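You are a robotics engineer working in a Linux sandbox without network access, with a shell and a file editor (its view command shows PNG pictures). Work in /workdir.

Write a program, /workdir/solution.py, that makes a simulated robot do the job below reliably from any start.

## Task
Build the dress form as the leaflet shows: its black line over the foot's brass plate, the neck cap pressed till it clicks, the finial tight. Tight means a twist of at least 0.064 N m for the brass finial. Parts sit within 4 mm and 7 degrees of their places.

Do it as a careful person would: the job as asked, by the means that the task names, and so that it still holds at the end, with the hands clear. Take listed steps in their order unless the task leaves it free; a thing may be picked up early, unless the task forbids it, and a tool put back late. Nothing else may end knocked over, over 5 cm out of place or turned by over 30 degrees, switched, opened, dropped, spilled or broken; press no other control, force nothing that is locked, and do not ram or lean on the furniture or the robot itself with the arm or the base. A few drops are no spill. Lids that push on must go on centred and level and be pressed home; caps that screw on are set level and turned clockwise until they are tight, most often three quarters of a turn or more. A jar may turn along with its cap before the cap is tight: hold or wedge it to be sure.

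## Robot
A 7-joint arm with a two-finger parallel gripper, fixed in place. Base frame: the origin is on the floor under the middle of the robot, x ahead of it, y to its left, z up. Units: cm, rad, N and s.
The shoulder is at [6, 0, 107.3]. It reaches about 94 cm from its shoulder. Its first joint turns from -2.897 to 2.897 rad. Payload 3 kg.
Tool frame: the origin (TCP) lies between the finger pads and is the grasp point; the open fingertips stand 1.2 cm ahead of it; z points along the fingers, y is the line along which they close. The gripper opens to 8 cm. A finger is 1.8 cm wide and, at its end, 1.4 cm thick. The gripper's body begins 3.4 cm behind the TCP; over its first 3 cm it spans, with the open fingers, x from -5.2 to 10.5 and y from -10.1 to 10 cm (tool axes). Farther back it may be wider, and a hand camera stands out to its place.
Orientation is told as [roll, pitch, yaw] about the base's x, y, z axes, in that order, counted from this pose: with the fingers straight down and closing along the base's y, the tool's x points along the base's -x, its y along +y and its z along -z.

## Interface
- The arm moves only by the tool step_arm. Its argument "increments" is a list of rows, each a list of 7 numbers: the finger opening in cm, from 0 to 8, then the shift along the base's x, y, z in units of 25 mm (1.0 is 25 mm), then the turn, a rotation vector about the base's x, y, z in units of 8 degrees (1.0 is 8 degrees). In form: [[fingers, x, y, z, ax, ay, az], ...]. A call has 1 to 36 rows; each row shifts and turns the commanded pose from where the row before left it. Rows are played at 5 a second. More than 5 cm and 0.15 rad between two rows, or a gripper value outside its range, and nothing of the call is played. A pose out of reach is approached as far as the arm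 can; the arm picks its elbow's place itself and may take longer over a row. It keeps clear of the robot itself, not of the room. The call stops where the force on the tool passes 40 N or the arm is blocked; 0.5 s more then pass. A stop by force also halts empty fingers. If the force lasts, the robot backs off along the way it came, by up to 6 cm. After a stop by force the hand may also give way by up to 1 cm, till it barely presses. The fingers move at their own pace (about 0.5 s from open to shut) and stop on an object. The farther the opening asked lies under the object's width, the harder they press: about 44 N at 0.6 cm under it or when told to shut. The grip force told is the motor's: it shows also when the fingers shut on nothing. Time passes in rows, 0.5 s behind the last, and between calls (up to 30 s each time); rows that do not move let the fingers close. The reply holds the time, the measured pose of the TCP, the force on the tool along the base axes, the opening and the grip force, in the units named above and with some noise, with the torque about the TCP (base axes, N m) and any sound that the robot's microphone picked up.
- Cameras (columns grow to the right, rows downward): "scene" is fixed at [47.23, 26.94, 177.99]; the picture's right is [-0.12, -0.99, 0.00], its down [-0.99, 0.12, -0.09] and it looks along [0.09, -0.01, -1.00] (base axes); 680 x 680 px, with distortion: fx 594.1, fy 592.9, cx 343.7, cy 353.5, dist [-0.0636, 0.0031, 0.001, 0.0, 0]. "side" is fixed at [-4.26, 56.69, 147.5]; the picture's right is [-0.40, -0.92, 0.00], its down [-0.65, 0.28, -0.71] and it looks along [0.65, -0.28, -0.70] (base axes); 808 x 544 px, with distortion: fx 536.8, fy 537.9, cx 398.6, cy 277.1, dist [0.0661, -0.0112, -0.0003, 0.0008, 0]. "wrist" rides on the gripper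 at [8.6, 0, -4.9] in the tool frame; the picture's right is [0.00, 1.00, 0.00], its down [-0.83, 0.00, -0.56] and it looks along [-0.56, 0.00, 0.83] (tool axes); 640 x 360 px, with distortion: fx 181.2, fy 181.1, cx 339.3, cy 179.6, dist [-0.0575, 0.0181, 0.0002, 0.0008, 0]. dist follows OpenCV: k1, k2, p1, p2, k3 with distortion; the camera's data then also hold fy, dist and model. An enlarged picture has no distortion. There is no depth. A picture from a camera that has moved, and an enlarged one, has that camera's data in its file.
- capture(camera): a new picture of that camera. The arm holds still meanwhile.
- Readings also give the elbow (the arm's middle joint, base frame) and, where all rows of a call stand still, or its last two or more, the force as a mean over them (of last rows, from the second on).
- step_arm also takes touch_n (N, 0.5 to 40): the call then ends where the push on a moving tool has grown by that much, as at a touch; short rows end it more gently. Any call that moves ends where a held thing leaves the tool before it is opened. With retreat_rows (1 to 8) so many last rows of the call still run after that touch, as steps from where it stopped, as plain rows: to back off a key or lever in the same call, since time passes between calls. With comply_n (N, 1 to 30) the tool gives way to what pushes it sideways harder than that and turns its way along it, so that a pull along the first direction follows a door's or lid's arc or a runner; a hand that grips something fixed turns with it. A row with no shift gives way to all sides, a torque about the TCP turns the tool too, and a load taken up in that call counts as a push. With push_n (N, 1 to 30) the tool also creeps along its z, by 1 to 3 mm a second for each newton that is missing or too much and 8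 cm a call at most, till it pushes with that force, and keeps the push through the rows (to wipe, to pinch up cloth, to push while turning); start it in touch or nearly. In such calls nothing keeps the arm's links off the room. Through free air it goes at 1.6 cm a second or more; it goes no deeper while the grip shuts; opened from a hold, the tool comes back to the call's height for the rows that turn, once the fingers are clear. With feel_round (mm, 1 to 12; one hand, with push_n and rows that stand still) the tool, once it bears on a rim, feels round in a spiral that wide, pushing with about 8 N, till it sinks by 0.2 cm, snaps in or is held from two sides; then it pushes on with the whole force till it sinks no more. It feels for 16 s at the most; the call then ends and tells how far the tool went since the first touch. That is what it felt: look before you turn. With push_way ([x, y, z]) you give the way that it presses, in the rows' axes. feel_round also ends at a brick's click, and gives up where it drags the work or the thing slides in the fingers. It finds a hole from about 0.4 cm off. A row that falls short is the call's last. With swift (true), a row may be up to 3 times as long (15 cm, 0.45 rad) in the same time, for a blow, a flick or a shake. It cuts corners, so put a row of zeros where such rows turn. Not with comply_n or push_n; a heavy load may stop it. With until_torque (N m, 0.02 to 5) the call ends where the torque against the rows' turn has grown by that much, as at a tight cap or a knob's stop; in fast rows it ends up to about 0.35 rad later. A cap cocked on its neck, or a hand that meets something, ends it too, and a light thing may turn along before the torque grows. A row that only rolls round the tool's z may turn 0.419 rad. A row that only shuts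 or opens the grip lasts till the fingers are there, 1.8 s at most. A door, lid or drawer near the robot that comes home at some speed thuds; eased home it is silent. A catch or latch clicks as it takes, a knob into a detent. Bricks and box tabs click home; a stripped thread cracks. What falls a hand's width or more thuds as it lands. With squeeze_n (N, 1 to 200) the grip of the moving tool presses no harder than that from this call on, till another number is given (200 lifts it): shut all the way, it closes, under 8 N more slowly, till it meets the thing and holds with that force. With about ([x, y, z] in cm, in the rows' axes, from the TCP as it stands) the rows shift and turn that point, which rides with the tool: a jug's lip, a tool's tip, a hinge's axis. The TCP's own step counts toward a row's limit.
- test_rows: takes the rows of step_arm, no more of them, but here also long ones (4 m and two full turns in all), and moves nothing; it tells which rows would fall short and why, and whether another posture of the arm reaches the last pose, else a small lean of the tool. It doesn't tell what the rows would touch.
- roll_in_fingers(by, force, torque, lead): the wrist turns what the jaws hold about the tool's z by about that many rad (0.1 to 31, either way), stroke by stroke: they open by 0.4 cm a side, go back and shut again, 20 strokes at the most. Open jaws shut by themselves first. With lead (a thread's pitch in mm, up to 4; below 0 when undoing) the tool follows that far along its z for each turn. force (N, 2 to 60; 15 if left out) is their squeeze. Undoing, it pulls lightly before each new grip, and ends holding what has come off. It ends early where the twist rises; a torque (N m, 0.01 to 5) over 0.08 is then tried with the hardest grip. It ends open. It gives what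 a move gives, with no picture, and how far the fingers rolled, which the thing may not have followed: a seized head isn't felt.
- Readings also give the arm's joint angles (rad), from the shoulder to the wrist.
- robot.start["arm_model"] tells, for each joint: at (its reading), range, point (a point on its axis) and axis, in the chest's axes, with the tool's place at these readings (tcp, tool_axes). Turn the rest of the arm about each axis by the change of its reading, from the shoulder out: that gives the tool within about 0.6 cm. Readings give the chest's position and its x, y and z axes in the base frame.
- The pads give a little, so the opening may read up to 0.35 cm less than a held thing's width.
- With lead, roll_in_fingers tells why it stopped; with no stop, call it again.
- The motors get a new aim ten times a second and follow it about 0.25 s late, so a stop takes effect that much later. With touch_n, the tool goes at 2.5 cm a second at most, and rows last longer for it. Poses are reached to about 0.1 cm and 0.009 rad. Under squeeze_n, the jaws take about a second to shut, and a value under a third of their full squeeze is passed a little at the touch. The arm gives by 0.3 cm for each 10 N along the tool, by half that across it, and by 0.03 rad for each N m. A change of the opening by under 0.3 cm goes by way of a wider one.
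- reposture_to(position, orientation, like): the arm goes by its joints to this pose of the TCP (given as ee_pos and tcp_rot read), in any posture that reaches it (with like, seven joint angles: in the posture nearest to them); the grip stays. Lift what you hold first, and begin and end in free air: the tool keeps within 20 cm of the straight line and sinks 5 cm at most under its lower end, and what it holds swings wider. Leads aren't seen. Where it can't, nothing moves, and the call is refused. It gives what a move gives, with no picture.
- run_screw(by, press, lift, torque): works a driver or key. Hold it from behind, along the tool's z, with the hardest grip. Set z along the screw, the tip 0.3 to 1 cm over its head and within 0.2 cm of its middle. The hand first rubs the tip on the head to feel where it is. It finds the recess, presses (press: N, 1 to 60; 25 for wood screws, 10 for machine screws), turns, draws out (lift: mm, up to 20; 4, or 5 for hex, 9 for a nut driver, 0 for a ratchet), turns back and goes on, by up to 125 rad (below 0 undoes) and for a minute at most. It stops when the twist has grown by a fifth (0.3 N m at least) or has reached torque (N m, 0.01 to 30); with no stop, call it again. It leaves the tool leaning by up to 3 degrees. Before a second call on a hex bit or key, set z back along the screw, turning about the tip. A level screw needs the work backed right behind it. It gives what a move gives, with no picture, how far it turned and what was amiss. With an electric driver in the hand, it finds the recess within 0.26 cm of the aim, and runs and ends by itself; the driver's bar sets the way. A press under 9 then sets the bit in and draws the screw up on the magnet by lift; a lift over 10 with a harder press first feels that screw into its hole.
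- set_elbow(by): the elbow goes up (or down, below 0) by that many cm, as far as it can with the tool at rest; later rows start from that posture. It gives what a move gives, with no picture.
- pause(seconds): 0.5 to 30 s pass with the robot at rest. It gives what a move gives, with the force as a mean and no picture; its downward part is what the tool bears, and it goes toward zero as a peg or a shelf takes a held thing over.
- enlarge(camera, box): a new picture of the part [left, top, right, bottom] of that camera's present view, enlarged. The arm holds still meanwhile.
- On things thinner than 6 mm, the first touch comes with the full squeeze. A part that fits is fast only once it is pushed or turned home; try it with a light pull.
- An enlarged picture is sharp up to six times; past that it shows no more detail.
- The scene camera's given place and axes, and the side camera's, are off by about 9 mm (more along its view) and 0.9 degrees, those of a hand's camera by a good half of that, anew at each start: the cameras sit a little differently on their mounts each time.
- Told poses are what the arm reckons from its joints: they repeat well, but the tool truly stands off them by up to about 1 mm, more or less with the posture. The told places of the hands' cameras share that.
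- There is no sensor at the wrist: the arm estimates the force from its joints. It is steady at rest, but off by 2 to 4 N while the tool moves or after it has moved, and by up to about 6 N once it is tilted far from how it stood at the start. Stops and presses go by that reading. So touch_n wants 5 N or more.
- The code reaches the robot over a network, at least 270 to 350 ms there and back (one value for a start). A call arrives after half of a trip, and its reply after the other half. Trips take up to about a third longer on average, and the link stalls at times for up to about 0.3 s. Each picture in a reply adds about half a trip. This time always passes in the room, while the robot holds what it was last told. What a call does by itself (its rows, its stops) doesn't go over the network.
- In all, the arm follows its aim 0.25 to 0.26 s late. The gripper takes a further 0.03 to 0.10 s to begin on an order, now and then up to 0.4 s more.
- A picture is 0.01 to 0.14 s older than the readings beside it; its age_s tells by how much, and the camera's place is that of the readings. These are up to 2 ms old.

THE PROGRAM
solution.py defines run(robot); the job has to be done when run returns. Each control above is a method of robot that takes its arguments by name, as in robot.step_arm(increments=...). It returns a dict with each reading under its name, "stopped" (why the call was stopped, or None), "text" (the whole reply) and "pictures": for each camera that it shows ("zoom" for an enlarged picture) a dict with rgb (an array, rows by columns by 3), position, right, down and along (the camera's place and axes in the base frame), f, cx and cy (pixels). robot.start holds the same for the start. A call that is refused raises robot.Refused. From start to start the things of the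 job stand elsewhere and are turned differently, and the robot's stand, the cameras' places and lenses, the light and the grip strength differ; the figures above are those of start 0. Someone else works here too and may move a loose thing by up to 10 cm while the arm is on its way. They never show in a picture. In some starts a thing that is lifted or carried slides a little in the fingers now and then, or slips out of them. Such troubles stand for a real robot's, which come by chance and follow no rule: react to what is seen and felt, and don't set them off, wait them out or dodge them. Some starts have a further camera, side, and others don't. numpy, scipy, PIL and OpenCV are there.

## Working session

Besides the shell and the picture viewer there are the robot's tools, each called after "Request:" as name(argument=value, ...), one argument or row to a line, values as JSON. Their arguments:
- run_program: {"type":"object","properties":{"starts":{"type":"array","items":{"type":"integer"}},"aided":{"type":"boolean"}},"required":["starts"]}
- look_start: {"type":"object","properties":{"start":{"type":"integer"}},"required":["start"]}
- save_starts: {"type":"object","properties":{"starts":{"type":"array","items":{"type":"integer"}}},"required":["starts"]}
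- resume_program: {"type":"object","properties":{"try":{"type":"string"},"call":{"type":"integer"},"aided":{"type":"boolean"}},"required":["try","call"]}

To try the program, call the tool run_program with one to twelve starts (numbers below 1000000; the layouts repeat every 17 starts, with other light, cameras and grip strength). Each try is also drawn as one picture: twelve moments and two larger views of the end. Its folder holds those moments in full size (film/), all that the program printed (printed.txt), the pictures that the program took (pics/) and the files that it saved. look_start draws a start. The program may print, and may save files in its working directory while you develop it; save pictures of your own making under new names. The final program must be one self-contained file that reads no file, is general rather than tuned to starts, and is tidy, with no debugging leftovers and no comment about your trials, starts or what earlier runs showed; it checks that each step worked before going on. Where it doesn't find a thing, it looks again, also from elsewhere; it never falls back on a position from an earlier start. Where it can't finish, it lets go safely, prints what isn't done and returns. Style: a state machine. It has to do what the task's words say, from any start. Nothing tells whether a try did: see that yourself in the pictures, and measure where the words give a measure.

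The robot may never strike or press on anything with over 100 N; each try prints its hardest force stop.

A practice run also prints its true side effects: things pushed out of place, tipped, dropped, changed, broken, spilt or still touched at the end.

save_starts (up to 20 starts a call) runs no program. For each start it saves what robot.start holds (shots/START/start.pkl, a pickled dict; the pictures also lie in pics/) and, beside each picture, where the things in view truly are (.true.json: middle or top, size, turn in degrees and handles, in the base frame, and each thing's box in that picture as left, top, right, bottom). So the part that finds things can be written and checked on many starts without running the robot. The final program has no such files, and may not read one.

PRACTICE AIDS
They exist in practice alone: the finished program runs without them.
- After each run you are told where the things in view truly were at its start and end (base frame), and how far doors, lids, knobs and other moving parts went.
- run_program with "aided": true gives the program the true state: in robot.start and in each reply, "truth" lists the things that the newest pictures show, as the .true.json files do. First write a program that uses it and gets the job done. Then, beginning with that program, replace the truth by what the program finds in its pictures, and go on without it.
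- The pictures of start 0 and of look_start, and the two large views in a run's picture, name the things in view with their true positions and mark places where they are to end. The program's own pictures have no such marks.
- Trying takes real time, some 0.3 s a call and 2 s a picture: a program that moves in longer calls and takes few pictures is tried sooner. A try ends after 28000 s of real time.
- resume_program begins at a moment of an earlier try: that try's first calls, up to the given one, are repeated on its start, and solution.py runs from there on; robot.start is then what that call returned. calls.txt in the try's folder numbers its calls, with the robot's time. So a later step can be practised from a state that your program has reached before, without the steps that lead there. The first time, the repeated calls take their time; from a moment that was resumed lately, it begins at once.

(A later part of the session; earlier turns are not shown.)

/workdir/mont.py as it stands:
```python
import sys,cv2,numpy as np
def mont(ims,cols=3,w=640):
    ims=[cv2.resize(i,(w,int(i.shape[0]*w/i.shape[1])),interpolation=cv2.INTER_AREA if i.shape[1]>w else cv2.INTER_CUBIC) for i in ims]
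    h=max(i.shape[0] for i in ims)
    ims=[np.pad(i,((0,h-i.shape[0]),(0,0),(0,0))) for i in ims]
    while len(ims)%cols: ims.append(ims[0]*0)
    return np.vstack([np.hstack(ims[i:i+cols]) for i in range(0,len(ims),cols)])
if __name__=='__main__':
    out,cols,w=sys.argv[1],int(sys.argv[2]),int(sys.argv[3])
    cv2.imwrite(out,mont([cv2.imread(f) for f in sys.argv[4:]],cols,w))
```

View /workdir/v/m.png

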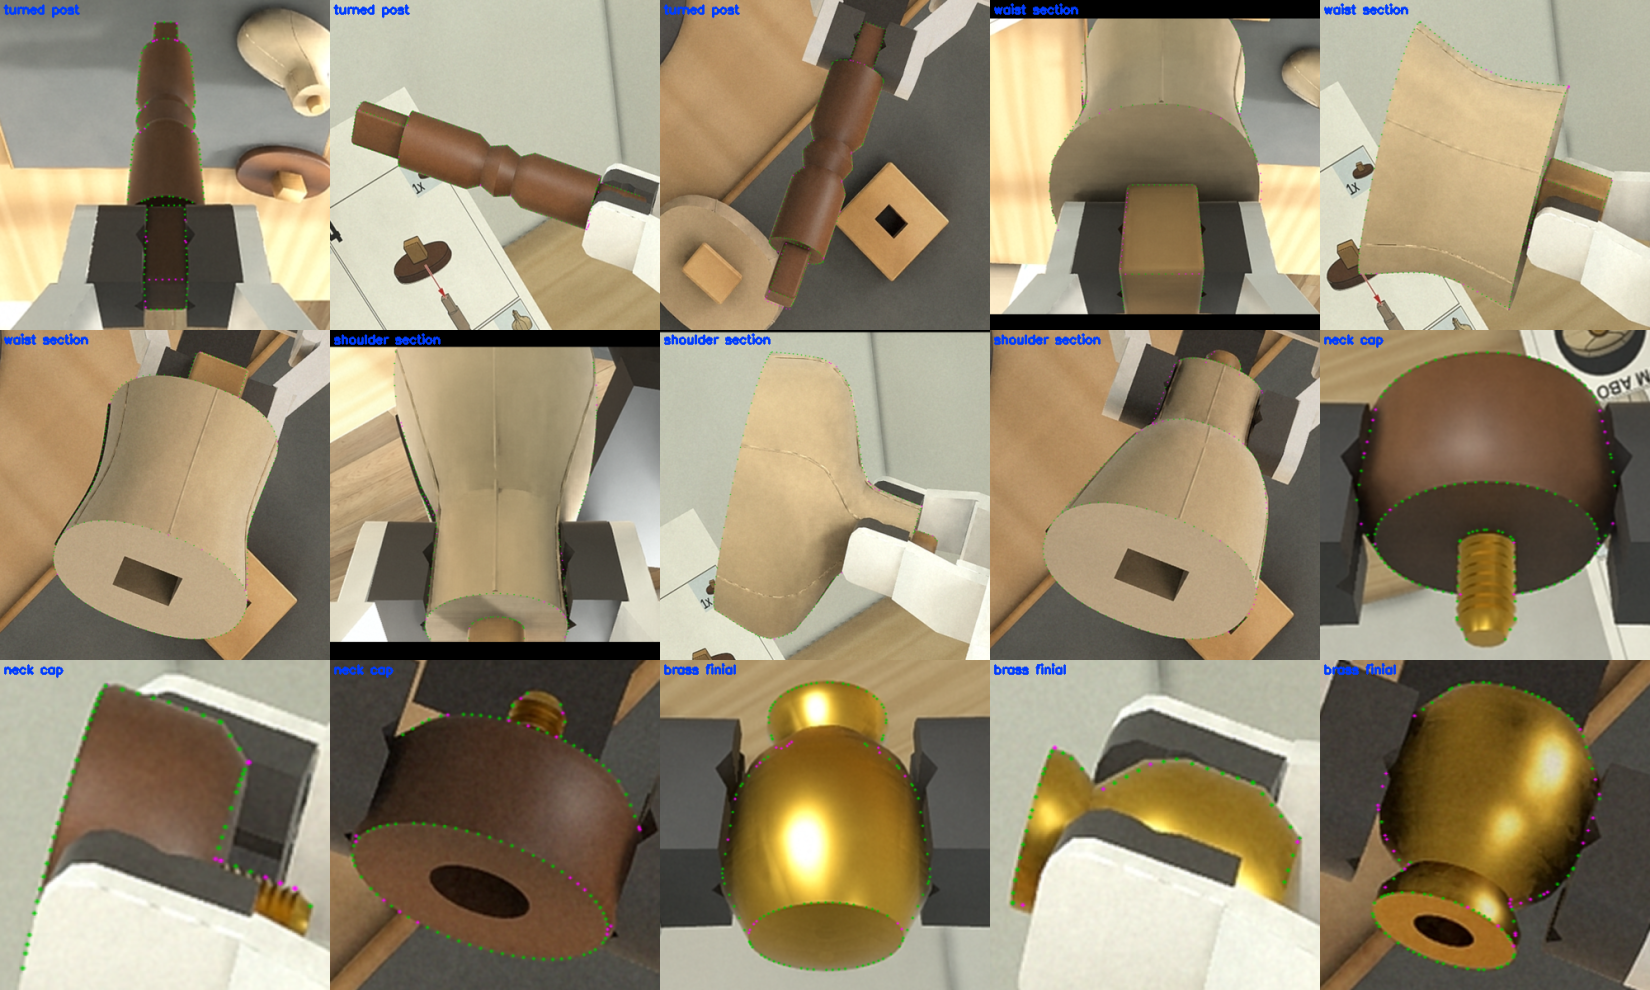

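```bash
cd /workdir; ls; ls runs; cat src/a_head.py src/b_solids.py src/d_fit.py
```

```text
b1.pkl
b2.pkl
bundle.py
core.py
devlib.py
exp1.py
exp2.py
exp3.py
exp4.py
exp5.py
mk.sh
mont.py
mshots.py
ov.py
ov2.py
pics
rect.py
runs
shapes0.py
shots
solution.py
src
start0
t_b1.py
t_b2.py
t_fit0.py
v
viz.py
002_start0
003_start16
005_start11
006_start7
007_start7
008_start11
008_start15
008_start4
009_start7
"""Builds the dress form.

Every part is found by fitting its shape to the edges in camera pictures: roughly in the scene camera,
then closely in the wrist camera. A state machine fetches the parts in the leaflet's order, seats them,
tightens the finial and turns the form back so that its black line stands over the brass plate.
Lengths are in cm, angles in rad, poses are 4 x 4 matrices in the base frame.
"""
import itertools

import cv2
import numpy as np
from scipy.spatial.transform import Rotation

DEG = np.pi / 180
EX, EY, EZ = np.eye(3)


# ---------------------------------------------------------------- poses

def unit(v):
    return v / np.maximum(np.linalg.norm(v, axis=-1, keepdims=True), 1e-12)


def wrap(angle):
    return (angle + np.pi) % (2 * np.pi) - np.pi


def turn(vector):
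    return cv2.Rodrigues(np.asarray(vector, float))[0]


def turn_vector(rot):
    return Rotation.from_matrix(rot).as_rotvec()


def pose(position=(0, 0, 0), rot=np.eye(3)):
    result = np.eye(4)
    result[:3, :3], result[:3, 3] = rot, position
    return result


def upright(position, yaw=0.0):
    return pose(position, turn(yaw * EZ))


def inverse(frame):
    return pose(-frame[:3, :3].T @ frame[:3, 3], frame[:3, :3].T)


def apply(frame, points):
    return np.asarray(points, float) @ frame[:3, :3].T + frame[:3, 3]


def shifted(frame, shift):
    return pose(frame[:3, 3] + shift, frame[:3, :3])


def twisted(frame, twist, centre):
    """The frame turned by twist[3:] about a point, then shifted by twist[:3]."""
    rot = turn(twist[3:])
    return pose(centre + rot @ (frame[:3, 3] - centre) + twist[:3], rot @ frame[:3, :3])


def yaw_of(frame):
    return np.arctan2(frame[1, 0] - frame[0, 1], frame[0, 0] + frame[1, 1])


def tilt_of(frame):
    return np.arccos(np.clip(frame[2, 2], -1, 1))


def angle_between(a, b):
    return np.linalg.norm(turn_vector(a[:3, :3] @ b[:3, :3].T))


def heading(angle):
    return np.array([np.cos(angle), np.sin(angle), 0.0])


def flat_distance(a, b):
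    return np.hypot(a[0] - b[0], a[1] - b[1])


# ---------------------------------------------------------------- solids

def edge_line(start, end, normal_a, normal_b, spacing=0.12):
    """Samples of a straight edge, as rows of point, tangent and the normals of its two faces."""
    start, end = np.asarray(start, float), np.asarray(end, float)
    length = np.linalg.norm(end - start)
    count = int(np.clip(length / spacing, 2, 40))
    margin = min(0.1 / length, 0.25)
    points = start + np.linspace(margin, 1 - margin, count)[:, None] * (end - start)
    return np.stack(np.broadcast_arrays(points, unit(end - start), np.asarray(normal_a, float),
                                        np.asarray(normal_b, float)), axis=1)


def edge_loop(corners, normal):
    """Samples of a closed outline drawn on a flat face."""
    return np.concatenate([edge_line(a, b, normal, normal) for a, b in zip(corners, np.roll(corners, 1, axis=0))])


class Block:
    """A box between two corners, with edges eased by a bevel."""
    skin = None

    def __init__(self, low, high, bevel=0.0, rooted=False):
        self.low, self.high = np.minimum(low, high).astype(float), np.maximum(low, high).astype(float)
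        middle, half = (self.low + self.high) / 2, (self.high - self.low) / 2
        lines = []
        for k, sign_i, sign_j in itertools.product(range(3), (-1, 1), (-1, 1)):
            along, a, b = np.eye(3)[k], sign_i * np.eye(3)[k - 1], sign_j * np.eye(3)[k - 2]
            at_root = rooted and a[2] + b[2] < 0
            point = middle + (a + b) * (half - (0 if at_root else bevel))
            faces = (a + b + EZ,) * 2 if at_root else (a, b)
            lines.append(edge_line(point - along * half, point + along * half, *faces))
        self.edges = np.concatenate(lines)

    def contains(self, points, margin):
        return np.all((points > self.low + margin) & (points < self.high - margin), axis=-1)

    def depth(self, points):
        """About how far the points lie inside; below zero outside."""
        outside = np.maximum(self.low - points, points - self.high)
        return -np.linalg.norm(np.maximum(outside, 0), axis=-1) - np.minimum(outside.max(axis=-1), 0)

    def cloud(self, spacing):
        ticks = [np.linspace(a, b, int(np.ceil((b - a) / spacing)) + 1) for a, b in zip(self.low, self.high)]
        grid = np.stack(np.meshgrid(*ticks), axis=-1).reshape(-1, 3)
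        return grid[~self.contains(grid, 1e-6)]


class Loft:
    """A body of oval rings (z, half width, half depth, shift along y), listed from bottom to top.

    Round rings are given as (z, radius); a power over 2 makes the ovals squarer. The rings named in sharp
    show as edges; bore is the radius of a hole along the axis.
    """
    ANGLES = np.linspace(0, 2 * np.pi, 72, endpoint=False)

    def __init__(self, rings, sharp=(0, -1), bore=0.0, power=2.0):
        rings = np.array([(r[0], r[1], r[1], 0) if len(r) == 2 else (*r, 0)[:4] for r in rings], float)
        self.rings, self.bore, self.power = rings, bore, power
        points, normals, firsts, lasts = [], [], [], []
        for lower, upper in zip(rings, rings[1:]):
            count = int(np.linalg.norm(upper - lower) / 0.17) + 2
            band, tangents = self.circles(np.linspace(lower, upper, count))
            points.append(band)
            normals.append(unit(np.cross(tangents, band[-1] - band[0])))
            firsts.append(normals[-1][0])
            lasts.append(normals[-1][-1])
        self.skin = np.concatenate(points), np.concatenate(normals)
        circles, tangents = self.circles(rings)
        below, above = [-EZ] + lasts, firsts + [EZ]
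        self.edges = np.concatenate([np.zeros((0, 4, 3))] + [
            np.stack(np.broadcast_arrays(circles[i], unit(tangents[i]), below[i], above[i]), axis=1) for i in sharp])

    def circles(self, rings):
        z, a, b, y = (column[:, None] for column in rings.T)
        cos, sin = np.cos(self.ANGLES), np.sin(self.ANGLES)
        swell = (np.abs(cos) ** self.power + np.abs(sin) ** self.power) ** (-1 / self.power)
        points = np.stack(np.broadcast_arrays(a * swell * cos, y + b * swell * sin, z), axis=-1)
        return points, np.roll(points, -1, axis=1) - np.roll(points, 1, axis=1)

    def ring_at(self, z):
        return [np.interp(z, self.rings[:, 0], self.rings[:, k]) for k in (1, 2, 3)]

    def contains(self, points, margin):
        x, y, z = np.moveaxis(points, -1, 0)
        a, b, shift = self.ring_at(z)
        inside = np.abs(x / (a - margin)) ** self.power + np.abs((y - shift) / (b - margin)) ** self.power < 1
        if self.bore:
            inside &= np.hypot(x, y) > self.bore + margin
        return inside & (z > self.rings[0, 0] + margin) & (z < self.rings[-1, 0] - margin)

    def cloud(self, spacing):
        points = self.skin[0].reshape(-1, 3)
        ends = [self.circles(self.rings[[0, -1]] * [1, k, k, 1])[0].reshape(-1, 3) for k in (0.1, 0.4, 0.7)]
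        points = np.concatenate([self.circles(self.rings[[0, -1]])[0].reshape(-1, 3), points] + ends)
        return points[np.unique(np.round(points / spacing), axis=0, return_index=True)[1]]

    def horizon(self, eye):
        """The points where rays from the eye graze the skin, with the skin's normals there."""
        points, normals = self.skin
        facing = np.einsum("ijk,ijk->ij", normals, eye - points)
        found = []
        for axis in (0, 1):
            i, j = np.nonzero(facing * np.roll(facing, -1, axis) < 0)
            if axis == 0:
                i, j = i[i < len(facing) - 1], j[i < len(facing) - 1]
            after = (i + 1, j) if axis == 0 else (i, (j + 1) % facing.shape[1])
            share = (facing[i, j] / (facing[i, j] - facing[after]))[:, None]
            found.append([(1 - share) * grid[i, j] + share * grid[after] for grid in (points, normals)])
        return np.concatenate([f[0] for f in found]), unit(np.concatenate([f[1] for f in found]))


class Shape:
    """Solids and drawn lines that move as one."""
    RAY_STEPS = np.cumsum(np.geomspace(0.12, 0.9, 26))

    def __init__(self, solids, marks=()):
        self.solids = solids
        self.edges = np.concatenate([s.edges for s in solids] + list(marks))
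        self.cloud = np.concatenate([s.cloud(0.6) for s in solids])
        self.low, self.high = self.cloud.min(axis=0), self.cloud.max(axis=0)
        self.middle = np.array([0, 0, (self.low[2] + self.high[2]) / 2])
        self.radius = np.linalg.norm(self.cloud - self.middle, axis=1).max()

    def hides(self, points, eye):
        """Whether this shape lies between the points and the eye, all in its own frame."""
        rays = unit(eye - points)
        nearest = np.einsum("ij,ij->i", self.middle - points, rays)
        gap = np.linalg.norm(points + nearest[:, None] * rays - self.middle, axis=1)
        near = np.flatnonzero((gap < self.radius) & (nearest > -self.radius))
        begin = np.maximum(nearest[near] - self.radius, 0)
        samples = points[near, None] + (begin[:, None] + self.RAY_STEPS)[..., None] * rays[near, None]
        hidden = np.zeros(len(points), bool)
        for solid in self.solids:
            hidden[near] |= solid.contains(samples, 0.03).any(axis=1)
        return hidden

    def outline(self, eye):
        """Points of the edges that face the eye, and the normals of the planes through them and the eye."""
        point, tangent, face_a, face_b = np.moveaxis(self.edges, 1, 0)
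        ray = unit(eye - point)
        shown = np.maximum(np.einsum("ij,ij->i", face_a, ray), np.einsum("ij,ij->i", face_b, ray)) > 0.05
        found = [(point[shown], unit(np.cross(tangent[shown], ray[shown])))]
        found += [s.horizon(eye) for s in self.solids if s.skin is not None]
        return np.concatenate([f[0] for f in found]), np.concatenate([f[1] for f in found])


# ---------------------------------------------------------------- fitting shapes to pictures

class View:
    """An undistorted picture with its camera: x to the right, y down, z along the view."""
    FAINT = 0.016

    def __init__(self, picture, camera=None, tool=None):
        self.rgb = picture["rgb"]
        self.f, self.centre = picture["f"], np.array([picture["cx"], picture["cy"]])
        self.size = np.array(self.rgb.shape[1::-1])
        self.camera, self.tool = told_camera(picture) if camera is None else camera, tool
        self.covers = []
        logs = np.log(cv2.GaussianBlur(self.rgb.astype(np.float32), (0, 0), 0.8) + 25)
        self.tones = logs @ np.float32([[1 / 3, 1.5, 0.75], [1 / 3, -1.5, 0.75], [1 / 3, 0, -1.5]])

    @property
    def eye(self):
        return self.camera[:3, 3]

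    def project(self, points):
        local = (np.asarray(points, float) - self.eye) @ self.camera[:3, :3]
        return self.centre + self.f * local[..., :2] / np.maximum(local[..., 2:], 1e-3)

    def ground(self, pixels, height):
        """Where the rays of these pixels meet a level plane."""
        local = (np.asarray(pixels, float) - self.centre) / self.f
        rays = np.concatenate([local, np.ones_like(local[..., :1])], axis=-1) @ self.camera[:3, :3].T
        return self.eye + rays * (height - self.eye[2]) / np.minimum(rays[..., 2:], -1e-3)

    def shows(self, pixels, margin=3):
        return np.all((pixels > margin) & (pixels < self.size - 1 - margin), axis=-1)

    def scale(self, point):
        """Pixels to the cm at this point."""
        return self.f / max((point - self.eye) @ self.camera[:3, 2], 1.0)

    def sample(self, image, pixels):
        pixels = np.asarray(pixels, np.float32)
        return cv2.remap(image, pixels[..., 0], pixels[..., 1], cv2.INTER_LINEAR, borderMode=cv2.BORDER_REPLICATE)

    def hidden(self, points, shape, frame):
        result = np.zeros(len(points), bool)
        for cover, place in [(shape, frame)] + self.covers:
            back = inverse(place)
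            result |= cover.hides(apply(back, points), apply(back, self.eye))
        return result

    def outline(self, shape, frame, spacing=5.0):
        """The shape's visible edges, evenly spaced: points, pixels and the edges' normals in the picture."""
        points, normals = shape.outline(apply(inverse(frame), self.eye))
        points, normals = apply(frame, points), normals @ frame[:3, :3].T
        pixels, across = self.project(points), unit(normals @ self.camera[:3, :2])
        keep = np.flatnonzero(self.shows(pixels))
        cells = np.floor(pixels[keep] / spacing) @ [4, 4096] + np.round(np.arctan2(*across[keep].T) * 4 / np.pi) % 4
        keep = keep[np.unique(cells, return_index=True)[1]]
        keep = keep[~self.hidden(points[keep], shape, frame)]
        return points[keep], pixels[keep], across[keep]

    def edges_near(self, pixels, across, reach):
        """Edges met along the normals: their distances in pixels and strengths from 0 to 1, a row a point.

        Sharp edges count more than the soft ones of shadows.
        """
        steps = np.arange(-reach - 4, reach + 5.0)
        line = pixels[:, None] + steps[:, None] * across[:, None]
        side = 1.5 * across[:, None, ::-1] * [1, -1]
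        left, middle, right = (self.sample(self.tones, line + k * side) for k in (-1, 0, 1))
        mean = (left + middle + right) / 3
        change = (mean[:, 2:] - mean[:, :-2]) / 2
        slope = np.linalg.norm(change, axis=-1)
        slanting = np.linalg.norm((right - left)[:, 4:-4], axis=-1) / 3
        before, here, after = slope[:, 2:-4], slope[:, 3:-3], slope[:, 4:-2]
        peak = (here >= before) & (here > after) & (here > 2 * slanting)
        fraction = 0.5 * (before - after) / np.minimum(before - 2 * here + after, -1e-9)
        flanks = ((change[:, :-6] + change[:, 6:]) * change[:, 3:-3]).sum(axis=-1) / (2 * here + 1e-9)
        sharp = np.maximum(here - np.maximum(flanks, 0), 0)
        strength = sharp ** 2 / (sharp ** 2 + self.FAINT ** 2)
        return steps[4:-4] + np.where(peak, fraction, 0), np.where(peak, strength, 0)

    def motion(self, points, across, centre):
        """How far the edges move along their normals, in pixels, for each part of a twist about centre."""
        local = (points - self.eye) @ self.camera[:3, :3]
        depth = local[:, 2:]
        slopes = np.hstack([across, -(across * local[:, :2]).sum(axis=1, keepdims=True) / depth]) * self.f / depth
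        slopes = slopes @ self.camera[:3, :3].T
        return np.hstack([slopes, np.cross(points - centre, slopes)])


def told_camera(picture):
    axes = np.column_stack([picture["right"], picture["down"], picture["along"]])
    return pose(picture["position"], Rotation.from_matrix(axes).as_matrix())


def match(distances, strengths, predicted, width):
    """For each point the likeliest of its edges: the distance to it and a weight."""
    likely = strengths * np.exp(-0.5 * ((distances - predicted[:, None]) / np.reshape(width, (-1, 1))) ** 2)
    rows, best = np.arange(len(likely)), likely.argmax(axis=1)
    return distances[rows, best], likely[rows, best]


def support(shape, frame, views, width=1.2):
    """How well the pictures' edges bear out this pose, from 0 to 1, for each view."""
    result = []
    for view in views:
        _, pixels, across = view.outline(shape, frame)
        if len(pixels) < 12:
            result.append(0.0)
            continue
        result.append(match(*view.edges_near(pixels, across, 4), np.zeros(len(pixels)), width)[1].mean())
    return np.array(result)


def fit(shape, frame, views, slack, widths=(8, 4, 2, 1.2), anchor=None):
    """Moves the shape till its edges meet those in the views.

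    slack tells how far the pose may stray from the anchor (by default its first value): three lengths and
    three angles along the anchor's own axes.
    """
    anchor = frame if anchor is None else anchor
    axes = np.kron(np.eye(2), anchor[:3, :3])
    stiffness = axes @ np.diag(np.asarray(slack, float) ** -2) @ axes.T
    for width in widths:
        centre = apply(frame, shape.middle)
        found = []
        for view in views:
            points, pixels, across = view.outline(shape, frame)
            if len(points):
                found.append((view.motion(points, across, centre), *view.edges_near(pixels, across, int(2.5 * width) + 1)))
        if not found:
            break
        motion, distances, strengths = (np.concatenate(column) for column in zip(*found))
        strayed = np.concatenate([centre - apply(anchor, shape.middle), turn_vector(frame[:3, :3] @ anchor[:3, :3].T)])
        twist = np.zeros(6)
        for narrowing in (1.0, 0.85, 0.7, 0.6):
            wanted, weight = match(distances, strengths, motion @ twist, width * narrowing)
            weighted = motion.T * weight / (4 * width ** 2)
            twist = np.linalg.solve(weighted @ motion + stiffness, weighted @ wanted - stiffness @ strayed)
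        frame = twisted(frame, twist, centre)
    return frame
```

```bash
cd /workdir; cat devlib.py; cat shapes0.py; cat viz.py; cat mk.sh
```

```text
import numpy as np, pickle, time, cv2
from scipy.spatial.transform import Rotation as Rot
R0=np.diag([-1.,1,-1])
def rot_of(rpy): return Rot.from_euler('xyz',rpy).as_matrix()@R0
def Rz(a): return Rot.from_rotvec([0,0,a]).as_matrix()
def Ry(a): return Rot.from_rotvec([0,a,0]).as_matrix()
def Rx(a): return Rot.from_rotvec([a,0,0]).as_matrix()
class Dev:
    def __init__(s,robot):
        s.robot=robot; s.r=robot.start; s.grip=8.0 if robot.start['opening']>7.8 else (0.0 if robot.start['gripper_force']>1 else robot.start['opening']); s.shots=[]; s.truth={}
        s.note(robot.start)
    def note(s,r):
        if 'ee_pos' in r: s.r=r; s.p=np.array(r['ee_pos'],float); s.R=rot_of(r['tcp_rot'])
        for t in r.get('truth',[]) or []: s.truth[t['name']]=t
        return r
    def rows(s,p,R,step=4.0,astep=0.14,via=None):
        d=np.array(p)-s.p
        if via is None: rv=[Rot.from_matrix(R@s.R.T).as_rotvec()]
        n=int(max(1,np.ceil(np.linalg.norm(d)/step),np.ceil(np.linalg.norm(rv[0])/astep)))
        return [[s.grip,*(d/n/2.5),*(rv[0]/n/np.radians(8))] for _ in range(n)]
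    def go(s,p,R=None,step=4.0,astep=0.14,**kw):
        R=s.R if R is None else R
        rows=s.rows(p,R,step,astep)
        for i in range(0,len(rows),36):
            r=s.note(s.robot.step_arm(increments=[[float(x) for x in row] for row in rows[i:i+36]],**kw))
            if r['stopped']: print('STOPPED',r['stopped']); break
        return r
    def hold(s,grip,n=3,**kw):
        s.grip=grip
        return s.note(s.robot.step_arm(increments=[[grip,0,0,0,0,0,0]]*n,**kw))
    def cam(s):
        R=s.R; 
        return dict(position=s.p+R@[8.6,0,-4.9],right=R@[0,1,0],down=R@[-.8264,0,-.5632],along=R@[-.5632,0,.8264])
    def zoom(s,P,rad,tag=''):
        c=s.cam(); d=np.array(P)-c['position']; z=d@c['along']
        w=s.robot.start['pictures'].get('wrist') or dict(f=181.2,cx=339.3,cy=179.6)
        x,y=d@c['right']/z,d@c['down']/z; r2=x*x+y*y; k=1-0.0575*r2+0.0181*r2*r2
        u,v=w['cx']+w['f']*x*k,w['cy']+w['f']*y*k; h=max(30,w['f']*rad/z)
        box=[int(max(0,u-h)),int(max(0,v-h)),int(min(640,u+h)),int(min(360,v+h))]
        r=s.note(s.robot.enlarge(camera='wrist',box=box))
        s.shots.append(dict(tag=tag,pic=r['pictures']['zoom'],p=s.p.copy(),R=s.R.copy(),truth=dict(s.truth),box=box,q=s.r['joint angles']))
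        return r
    def look(s,P,az,dist,elev,rad,tag=''):
        # camera at azimuth az (direction of view), elevation elev
        along=np.array([np.cos(az)*np.cos(elev),np.sin(az)*np.cos(elev),-np.sin(elev)])
        R=Rz(az)@Ry(elev-np.radians(55.73))@R0
        p=np.array(P)-along*dist-R@[8.6,0,-4.9]
        s.go(p,R); return s.zoom(P,rad,tag)
    def save(s,name='shots.pkl'):
        pickle.dump(s.shots,open(name,'wb'))
def brief(r): return {k:v for k,v in r.items() if k in('clock','ee_pos','tcp_rot','contact_force','wrist_torque','opening','gripper_force','stopped')}
# parametric shapes for the offline measurement
from core import *
def tenon(z,hx=1.1,hy=0.8,h=2.0,bev=0.02): return Block([-hx,-hy,z],[hx,hy,z+h],bev,True)
def stripe(loft,half=0.1,lift=0.03):
    out=[]
    for s in(-half,half):
        pts=[(s,y-b-lift,z) for z,a,b,y in loft.rings]
        for p,q in zip(pts,pts[1:]):
            n=unit(np.cross(EX,np.subtract(q,p))); 
            if np.linalg.norm(np.subtract(q,p))>0.25: out.append(edge_line(p,q,n,n))
    return np.concatenate(out)
P={}
B={}
P['dress form foot']=dict(r=5.8,z1=0.4,r1=5.5,z2=0.6,z3=1.0,hub=3.4,top=2.4,hx=0.65,hy=0.5,px=1.5,py=3.55,pz0=1.2,pz1=2.1)
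B['dress form foot']=lambda p:Shape([Loft([(0,p['r']),(p['z1'],p['r']),(p['z3'],p['hub'])],sharp=(0,)),Loft([(p['z3'],p['hub']),(p['top'],p['hub'])],sharp=(-1,)),Block([-p['px'],-p['py'],p['pz0']],[p['px'],-2.9,p['pz1']])],
   [edge_loop(np.array([[-1,-1,0],[1,-1,0],[1,1,0],[-1,1,0]])*[p['hx'],p['hy'],0]+[0,0,p['top']],EZ)])
P['turned post']=dict(hx=0.6,hy=0.45,r=0.9,za=1.6,zb=7.8,top=9.4,g0=3.9,g1=4.3,g2=4.7,rg=0.62,rb=0.85,bev=0.02)
B['turned post']=lambda p:Shape([Block([-p['hx'],-p['hy'],0],[p['hx'],p['hy'],p['za']],p['bev']),tenon(p['zb'],p['hx'],p['hy'],p['top']-p['zb'],p['bev']),
   Loft([(p['za'],p['r']),(p['g0'],p['r']),(p['g1'],p['rg']),(p['g2'],p['rb']),(2*p['g2']-p['g1'],p['rg']),(2*p['g2']-p['g0'],p['r']),(p['zb'],p['r'])])])
P['pin cushion']=dict(r0=2.2,z1=0.45,r1=2.7,r2=2.85,rt=2.0,ri=1.3,rb=1.05,zb=1.5,top=1.9)
B['pin cushion']=lambda p:Shape([Loft([(0,p['r0']),(p['z1'],p['r1']),(0.95,p['r2']),(p['top']-p['z1'],p['r1']),(p['top'],p['rt'])],sharp=(),bore=p['ri'])],[Loft([(p['zb'],p['rb']),(p['top'],p['ri'])]).edges[:,[0,1,3,3]]*[[1],[1],[0],[0]]+[[0,0,0],[0,0,0],[0,0,1],[0,0,1]]])
P['oval plate']=dict(a=4.6,b=3.1,h=0.95,e=0.12,hx=1.17,hy=0.78,th=1.92,bev=0.01,pw=2.2)
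B['oval plate']=lambda p:Shape([Loft([(0,p['a']-p['e'],p['b']-p['e']),(p['e'],p['a'],p['b']),(p['h']-p['e'],p['a'],p['b']),(p['h'],p['a']-p['e'],p['b']-p['e'])],sharp=(),power=p['pw']),tenon(p['h'],p['hx'],p['hy'],p['th'],p['bev'])])
def section(name,zs,As,Bs,Ys):
    p={}
    for i in range(len(zs)): p[f'a{i}']=As[i];p[f'b{i}']=Bs[i];p[f'y{i}']=Ys[i]
    p['h']=zs[-1];p['pw']=2.2;p['sw']=0.1;p['sl']=0.03
    def rings(p): return [(zs[i] if i<len(zs)-1 else p['h'],p[f'a{i}'],p[f'b{i}'],p[f'y{i}']) for i in range(len(zs))]
    if 'shoulder' in name:
        p.update(kr=0.5,kz=6.35,kt=0.35,top=6.6)
        def b(p):
            l=Loft(rings(p),power=p['pw']); return Shape([l,Loft([(p['h'],p['kr']),(p['kz'],p['kr']),(p['top'],p['kt'])],sharp=(0,))],[stripe(l,p['sw'],p['sl'])])
    else:
        p.update(hx=1.17,hy=0.78,th=1.92,bev=0.01)
        def b(p):
            l=Loft(rings(p),power=p['pw']); return Shape([l,tenon(p['h'],p['hx'],p['hy'],p['th'],p['bev'])],[stripe(l,p['sw'],p['sl'])])
    P[name]=p;B[name]=b
section('hip section',[0,1.2,2.4,3.6,4.8],[4.6,4.65,4.6,4.35,3.9],[3.1,3.2,3.2,3.0,2.75],[0.05,0.2,0.2,0.05,0])
section('waist section',[0,0.92,1.84,2.76,3.68,4.6],[3.9,3.55,3.25,3.2,3.3,3.55],[2.75,2.5,2.3,2.25,2.35,2.5],[0]*6)
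section('bust section',[0,1.05,2.1,3.15,4.2],[3.55,3.8,4.05,4.2,4.35],[2.5,2.85,3.08,3.03,2.8],[-0.14,-0.3,-0.44,-0.28,-0.09])
section('shoulder section',[0,0.8,1.6,2.1,2.6,3.1,3.6,4.0,4.6,5.8],[4.35,4.6,4.7,4.65,4.25,3.25,2.1,1.48,1.33,1.28],[2.8,2.65,2.4,2.2,2.0,1.75,1.5,1.35,1.3,1.3],[0]*10)
P['neck cap']=dict(r0=1.4,z1=0.3,r=1.45,z2=1.1,rt=1.15,h=1.4,sr=0.28,sz=2.15,st=0.18,top=2.3)
B['neck cap']=lambda p:Shape([Loft([(0,p['r0']),(p['z1'],p['r']),(p['z2'],p['r']),(p['h'],p['rt'])]),Loft([(p['h'],p['sr']),(p['sz'],p['sr']),(p['top'],p['st'])],sharp=(0,))])
P['brass finial']=dict(r0=0.8,z1=0.2,r1=0.8,z2=0.55,r2=0.55,z3=0.9,r3=0.9,z4=1.5,r4=1.15,z5=2.2,r5=1.12,top=2.8,rt=0.78)
B['brass finial']=lambda p:Shape([Loft([(0,p['r0']),(p['z1'],p['r1']),(p['z2'],p['r2']),(p['z3'],p['r3']),(p['z4'],p['r4']),(p['z5'],p['r5']),(p['top'],p['rt'])])])

import pickle as _pk,os as _os
if _os.path.exists('b1.pkl'):
    for m,p in _pk.load(open('b1.pkl','rb'))[0].items(): P[m].update(p)
zs=[0,0.8,1.6,2.1,2.6,3.1,3.6,4.0]
p=P['shoulder section']
for k in ['a8','b8','y8','a9','b9','y9']: p.pop(k)
p.update(n0=1.36,n1=1.32,n2=1.28)
def _sh(p):
    l=Loft([(z,p[f'a{i}'],p[f'b{i}'],p[f'y{i}']) for i,z in enumerate(zs)],sharp=(0,),power=p['pw'])
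    n=Loft([(4.0,p['n0']),(4.6,p['n1']),(p['h'],p['n2'])],sharp=(-1,))
    return Shape([l,n,Loft([(p['h'],p['kr']),(p['kz'],p['kr']),(p['top'],p['kt'])],sharp=(0,))],[stripe(l,p['sw'],p['sl']),stripe(n,p['sw'],p['sl'])])
B['shoulder section']=_sh
for m in P:
    if 'bev' in P[m]: P[m]['bev']=0.0
    if 'sl' in P[m]: P[m]['sl']=0.02
    if 'pw' in P[m]: P[m]['pw']=2.3
P['brass finial']=dict(r0=0.78,z1=0.25,r1=0.78,z2=0.6,r2=0.55,z3=1.0,r3=0.93,z4=1.44,r4=1.10,z5=2.19,r5=1.143,top=2.8,rt=0.797)
P['dress form foot'].update(r=5.78,top=2.4)
from core import *
from mont import mont
def draw(view,items,txt='',z=1,crop=None):
    im=cv2.resize(view.rgb[:,:,::-1],None,fx=z,fy=z,interpolation=cv2.INTER_CUBIC)
    allp=[]
    for shape,frame in items:
        _,px,ac=view.outline(shape,frame)
        if not len(px): continue
        w=match(*view.edges_near(px,ac,4),np.zeros(len(px)),1.2)[1]
        allp.append(px)
        for p,k in zip(px,w):
            cv2.circle(im,tuple(int(x) for x in ((p+0.5)*z-0.5)*16),int(16*1.0),(0,200,0) if k>0.4 else (255,0,255),-1,cv2.LINE_AA,4)
    if crop and allp:
        a=np.concatenate(allp)*z; c=(a.min(0)+a.max(0))/2; h=(a.max(0)-a.min(0)).max()/2*crop
        M=np.float32([[1,0,h-c[0]],[0,1,h-c[1]]]); im=cv2.warpAffine(im,M,(int(2*h),int(2*h))); im=cv2.resize(im,(400,400),interpolation=cv2.INTER_AREA)
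    cv2.putText(im,txt,(4,16),0,0.5,(255,60,0),2)
    return im
cd /workdir; cat src/[a-y]_*.py > core.py
```

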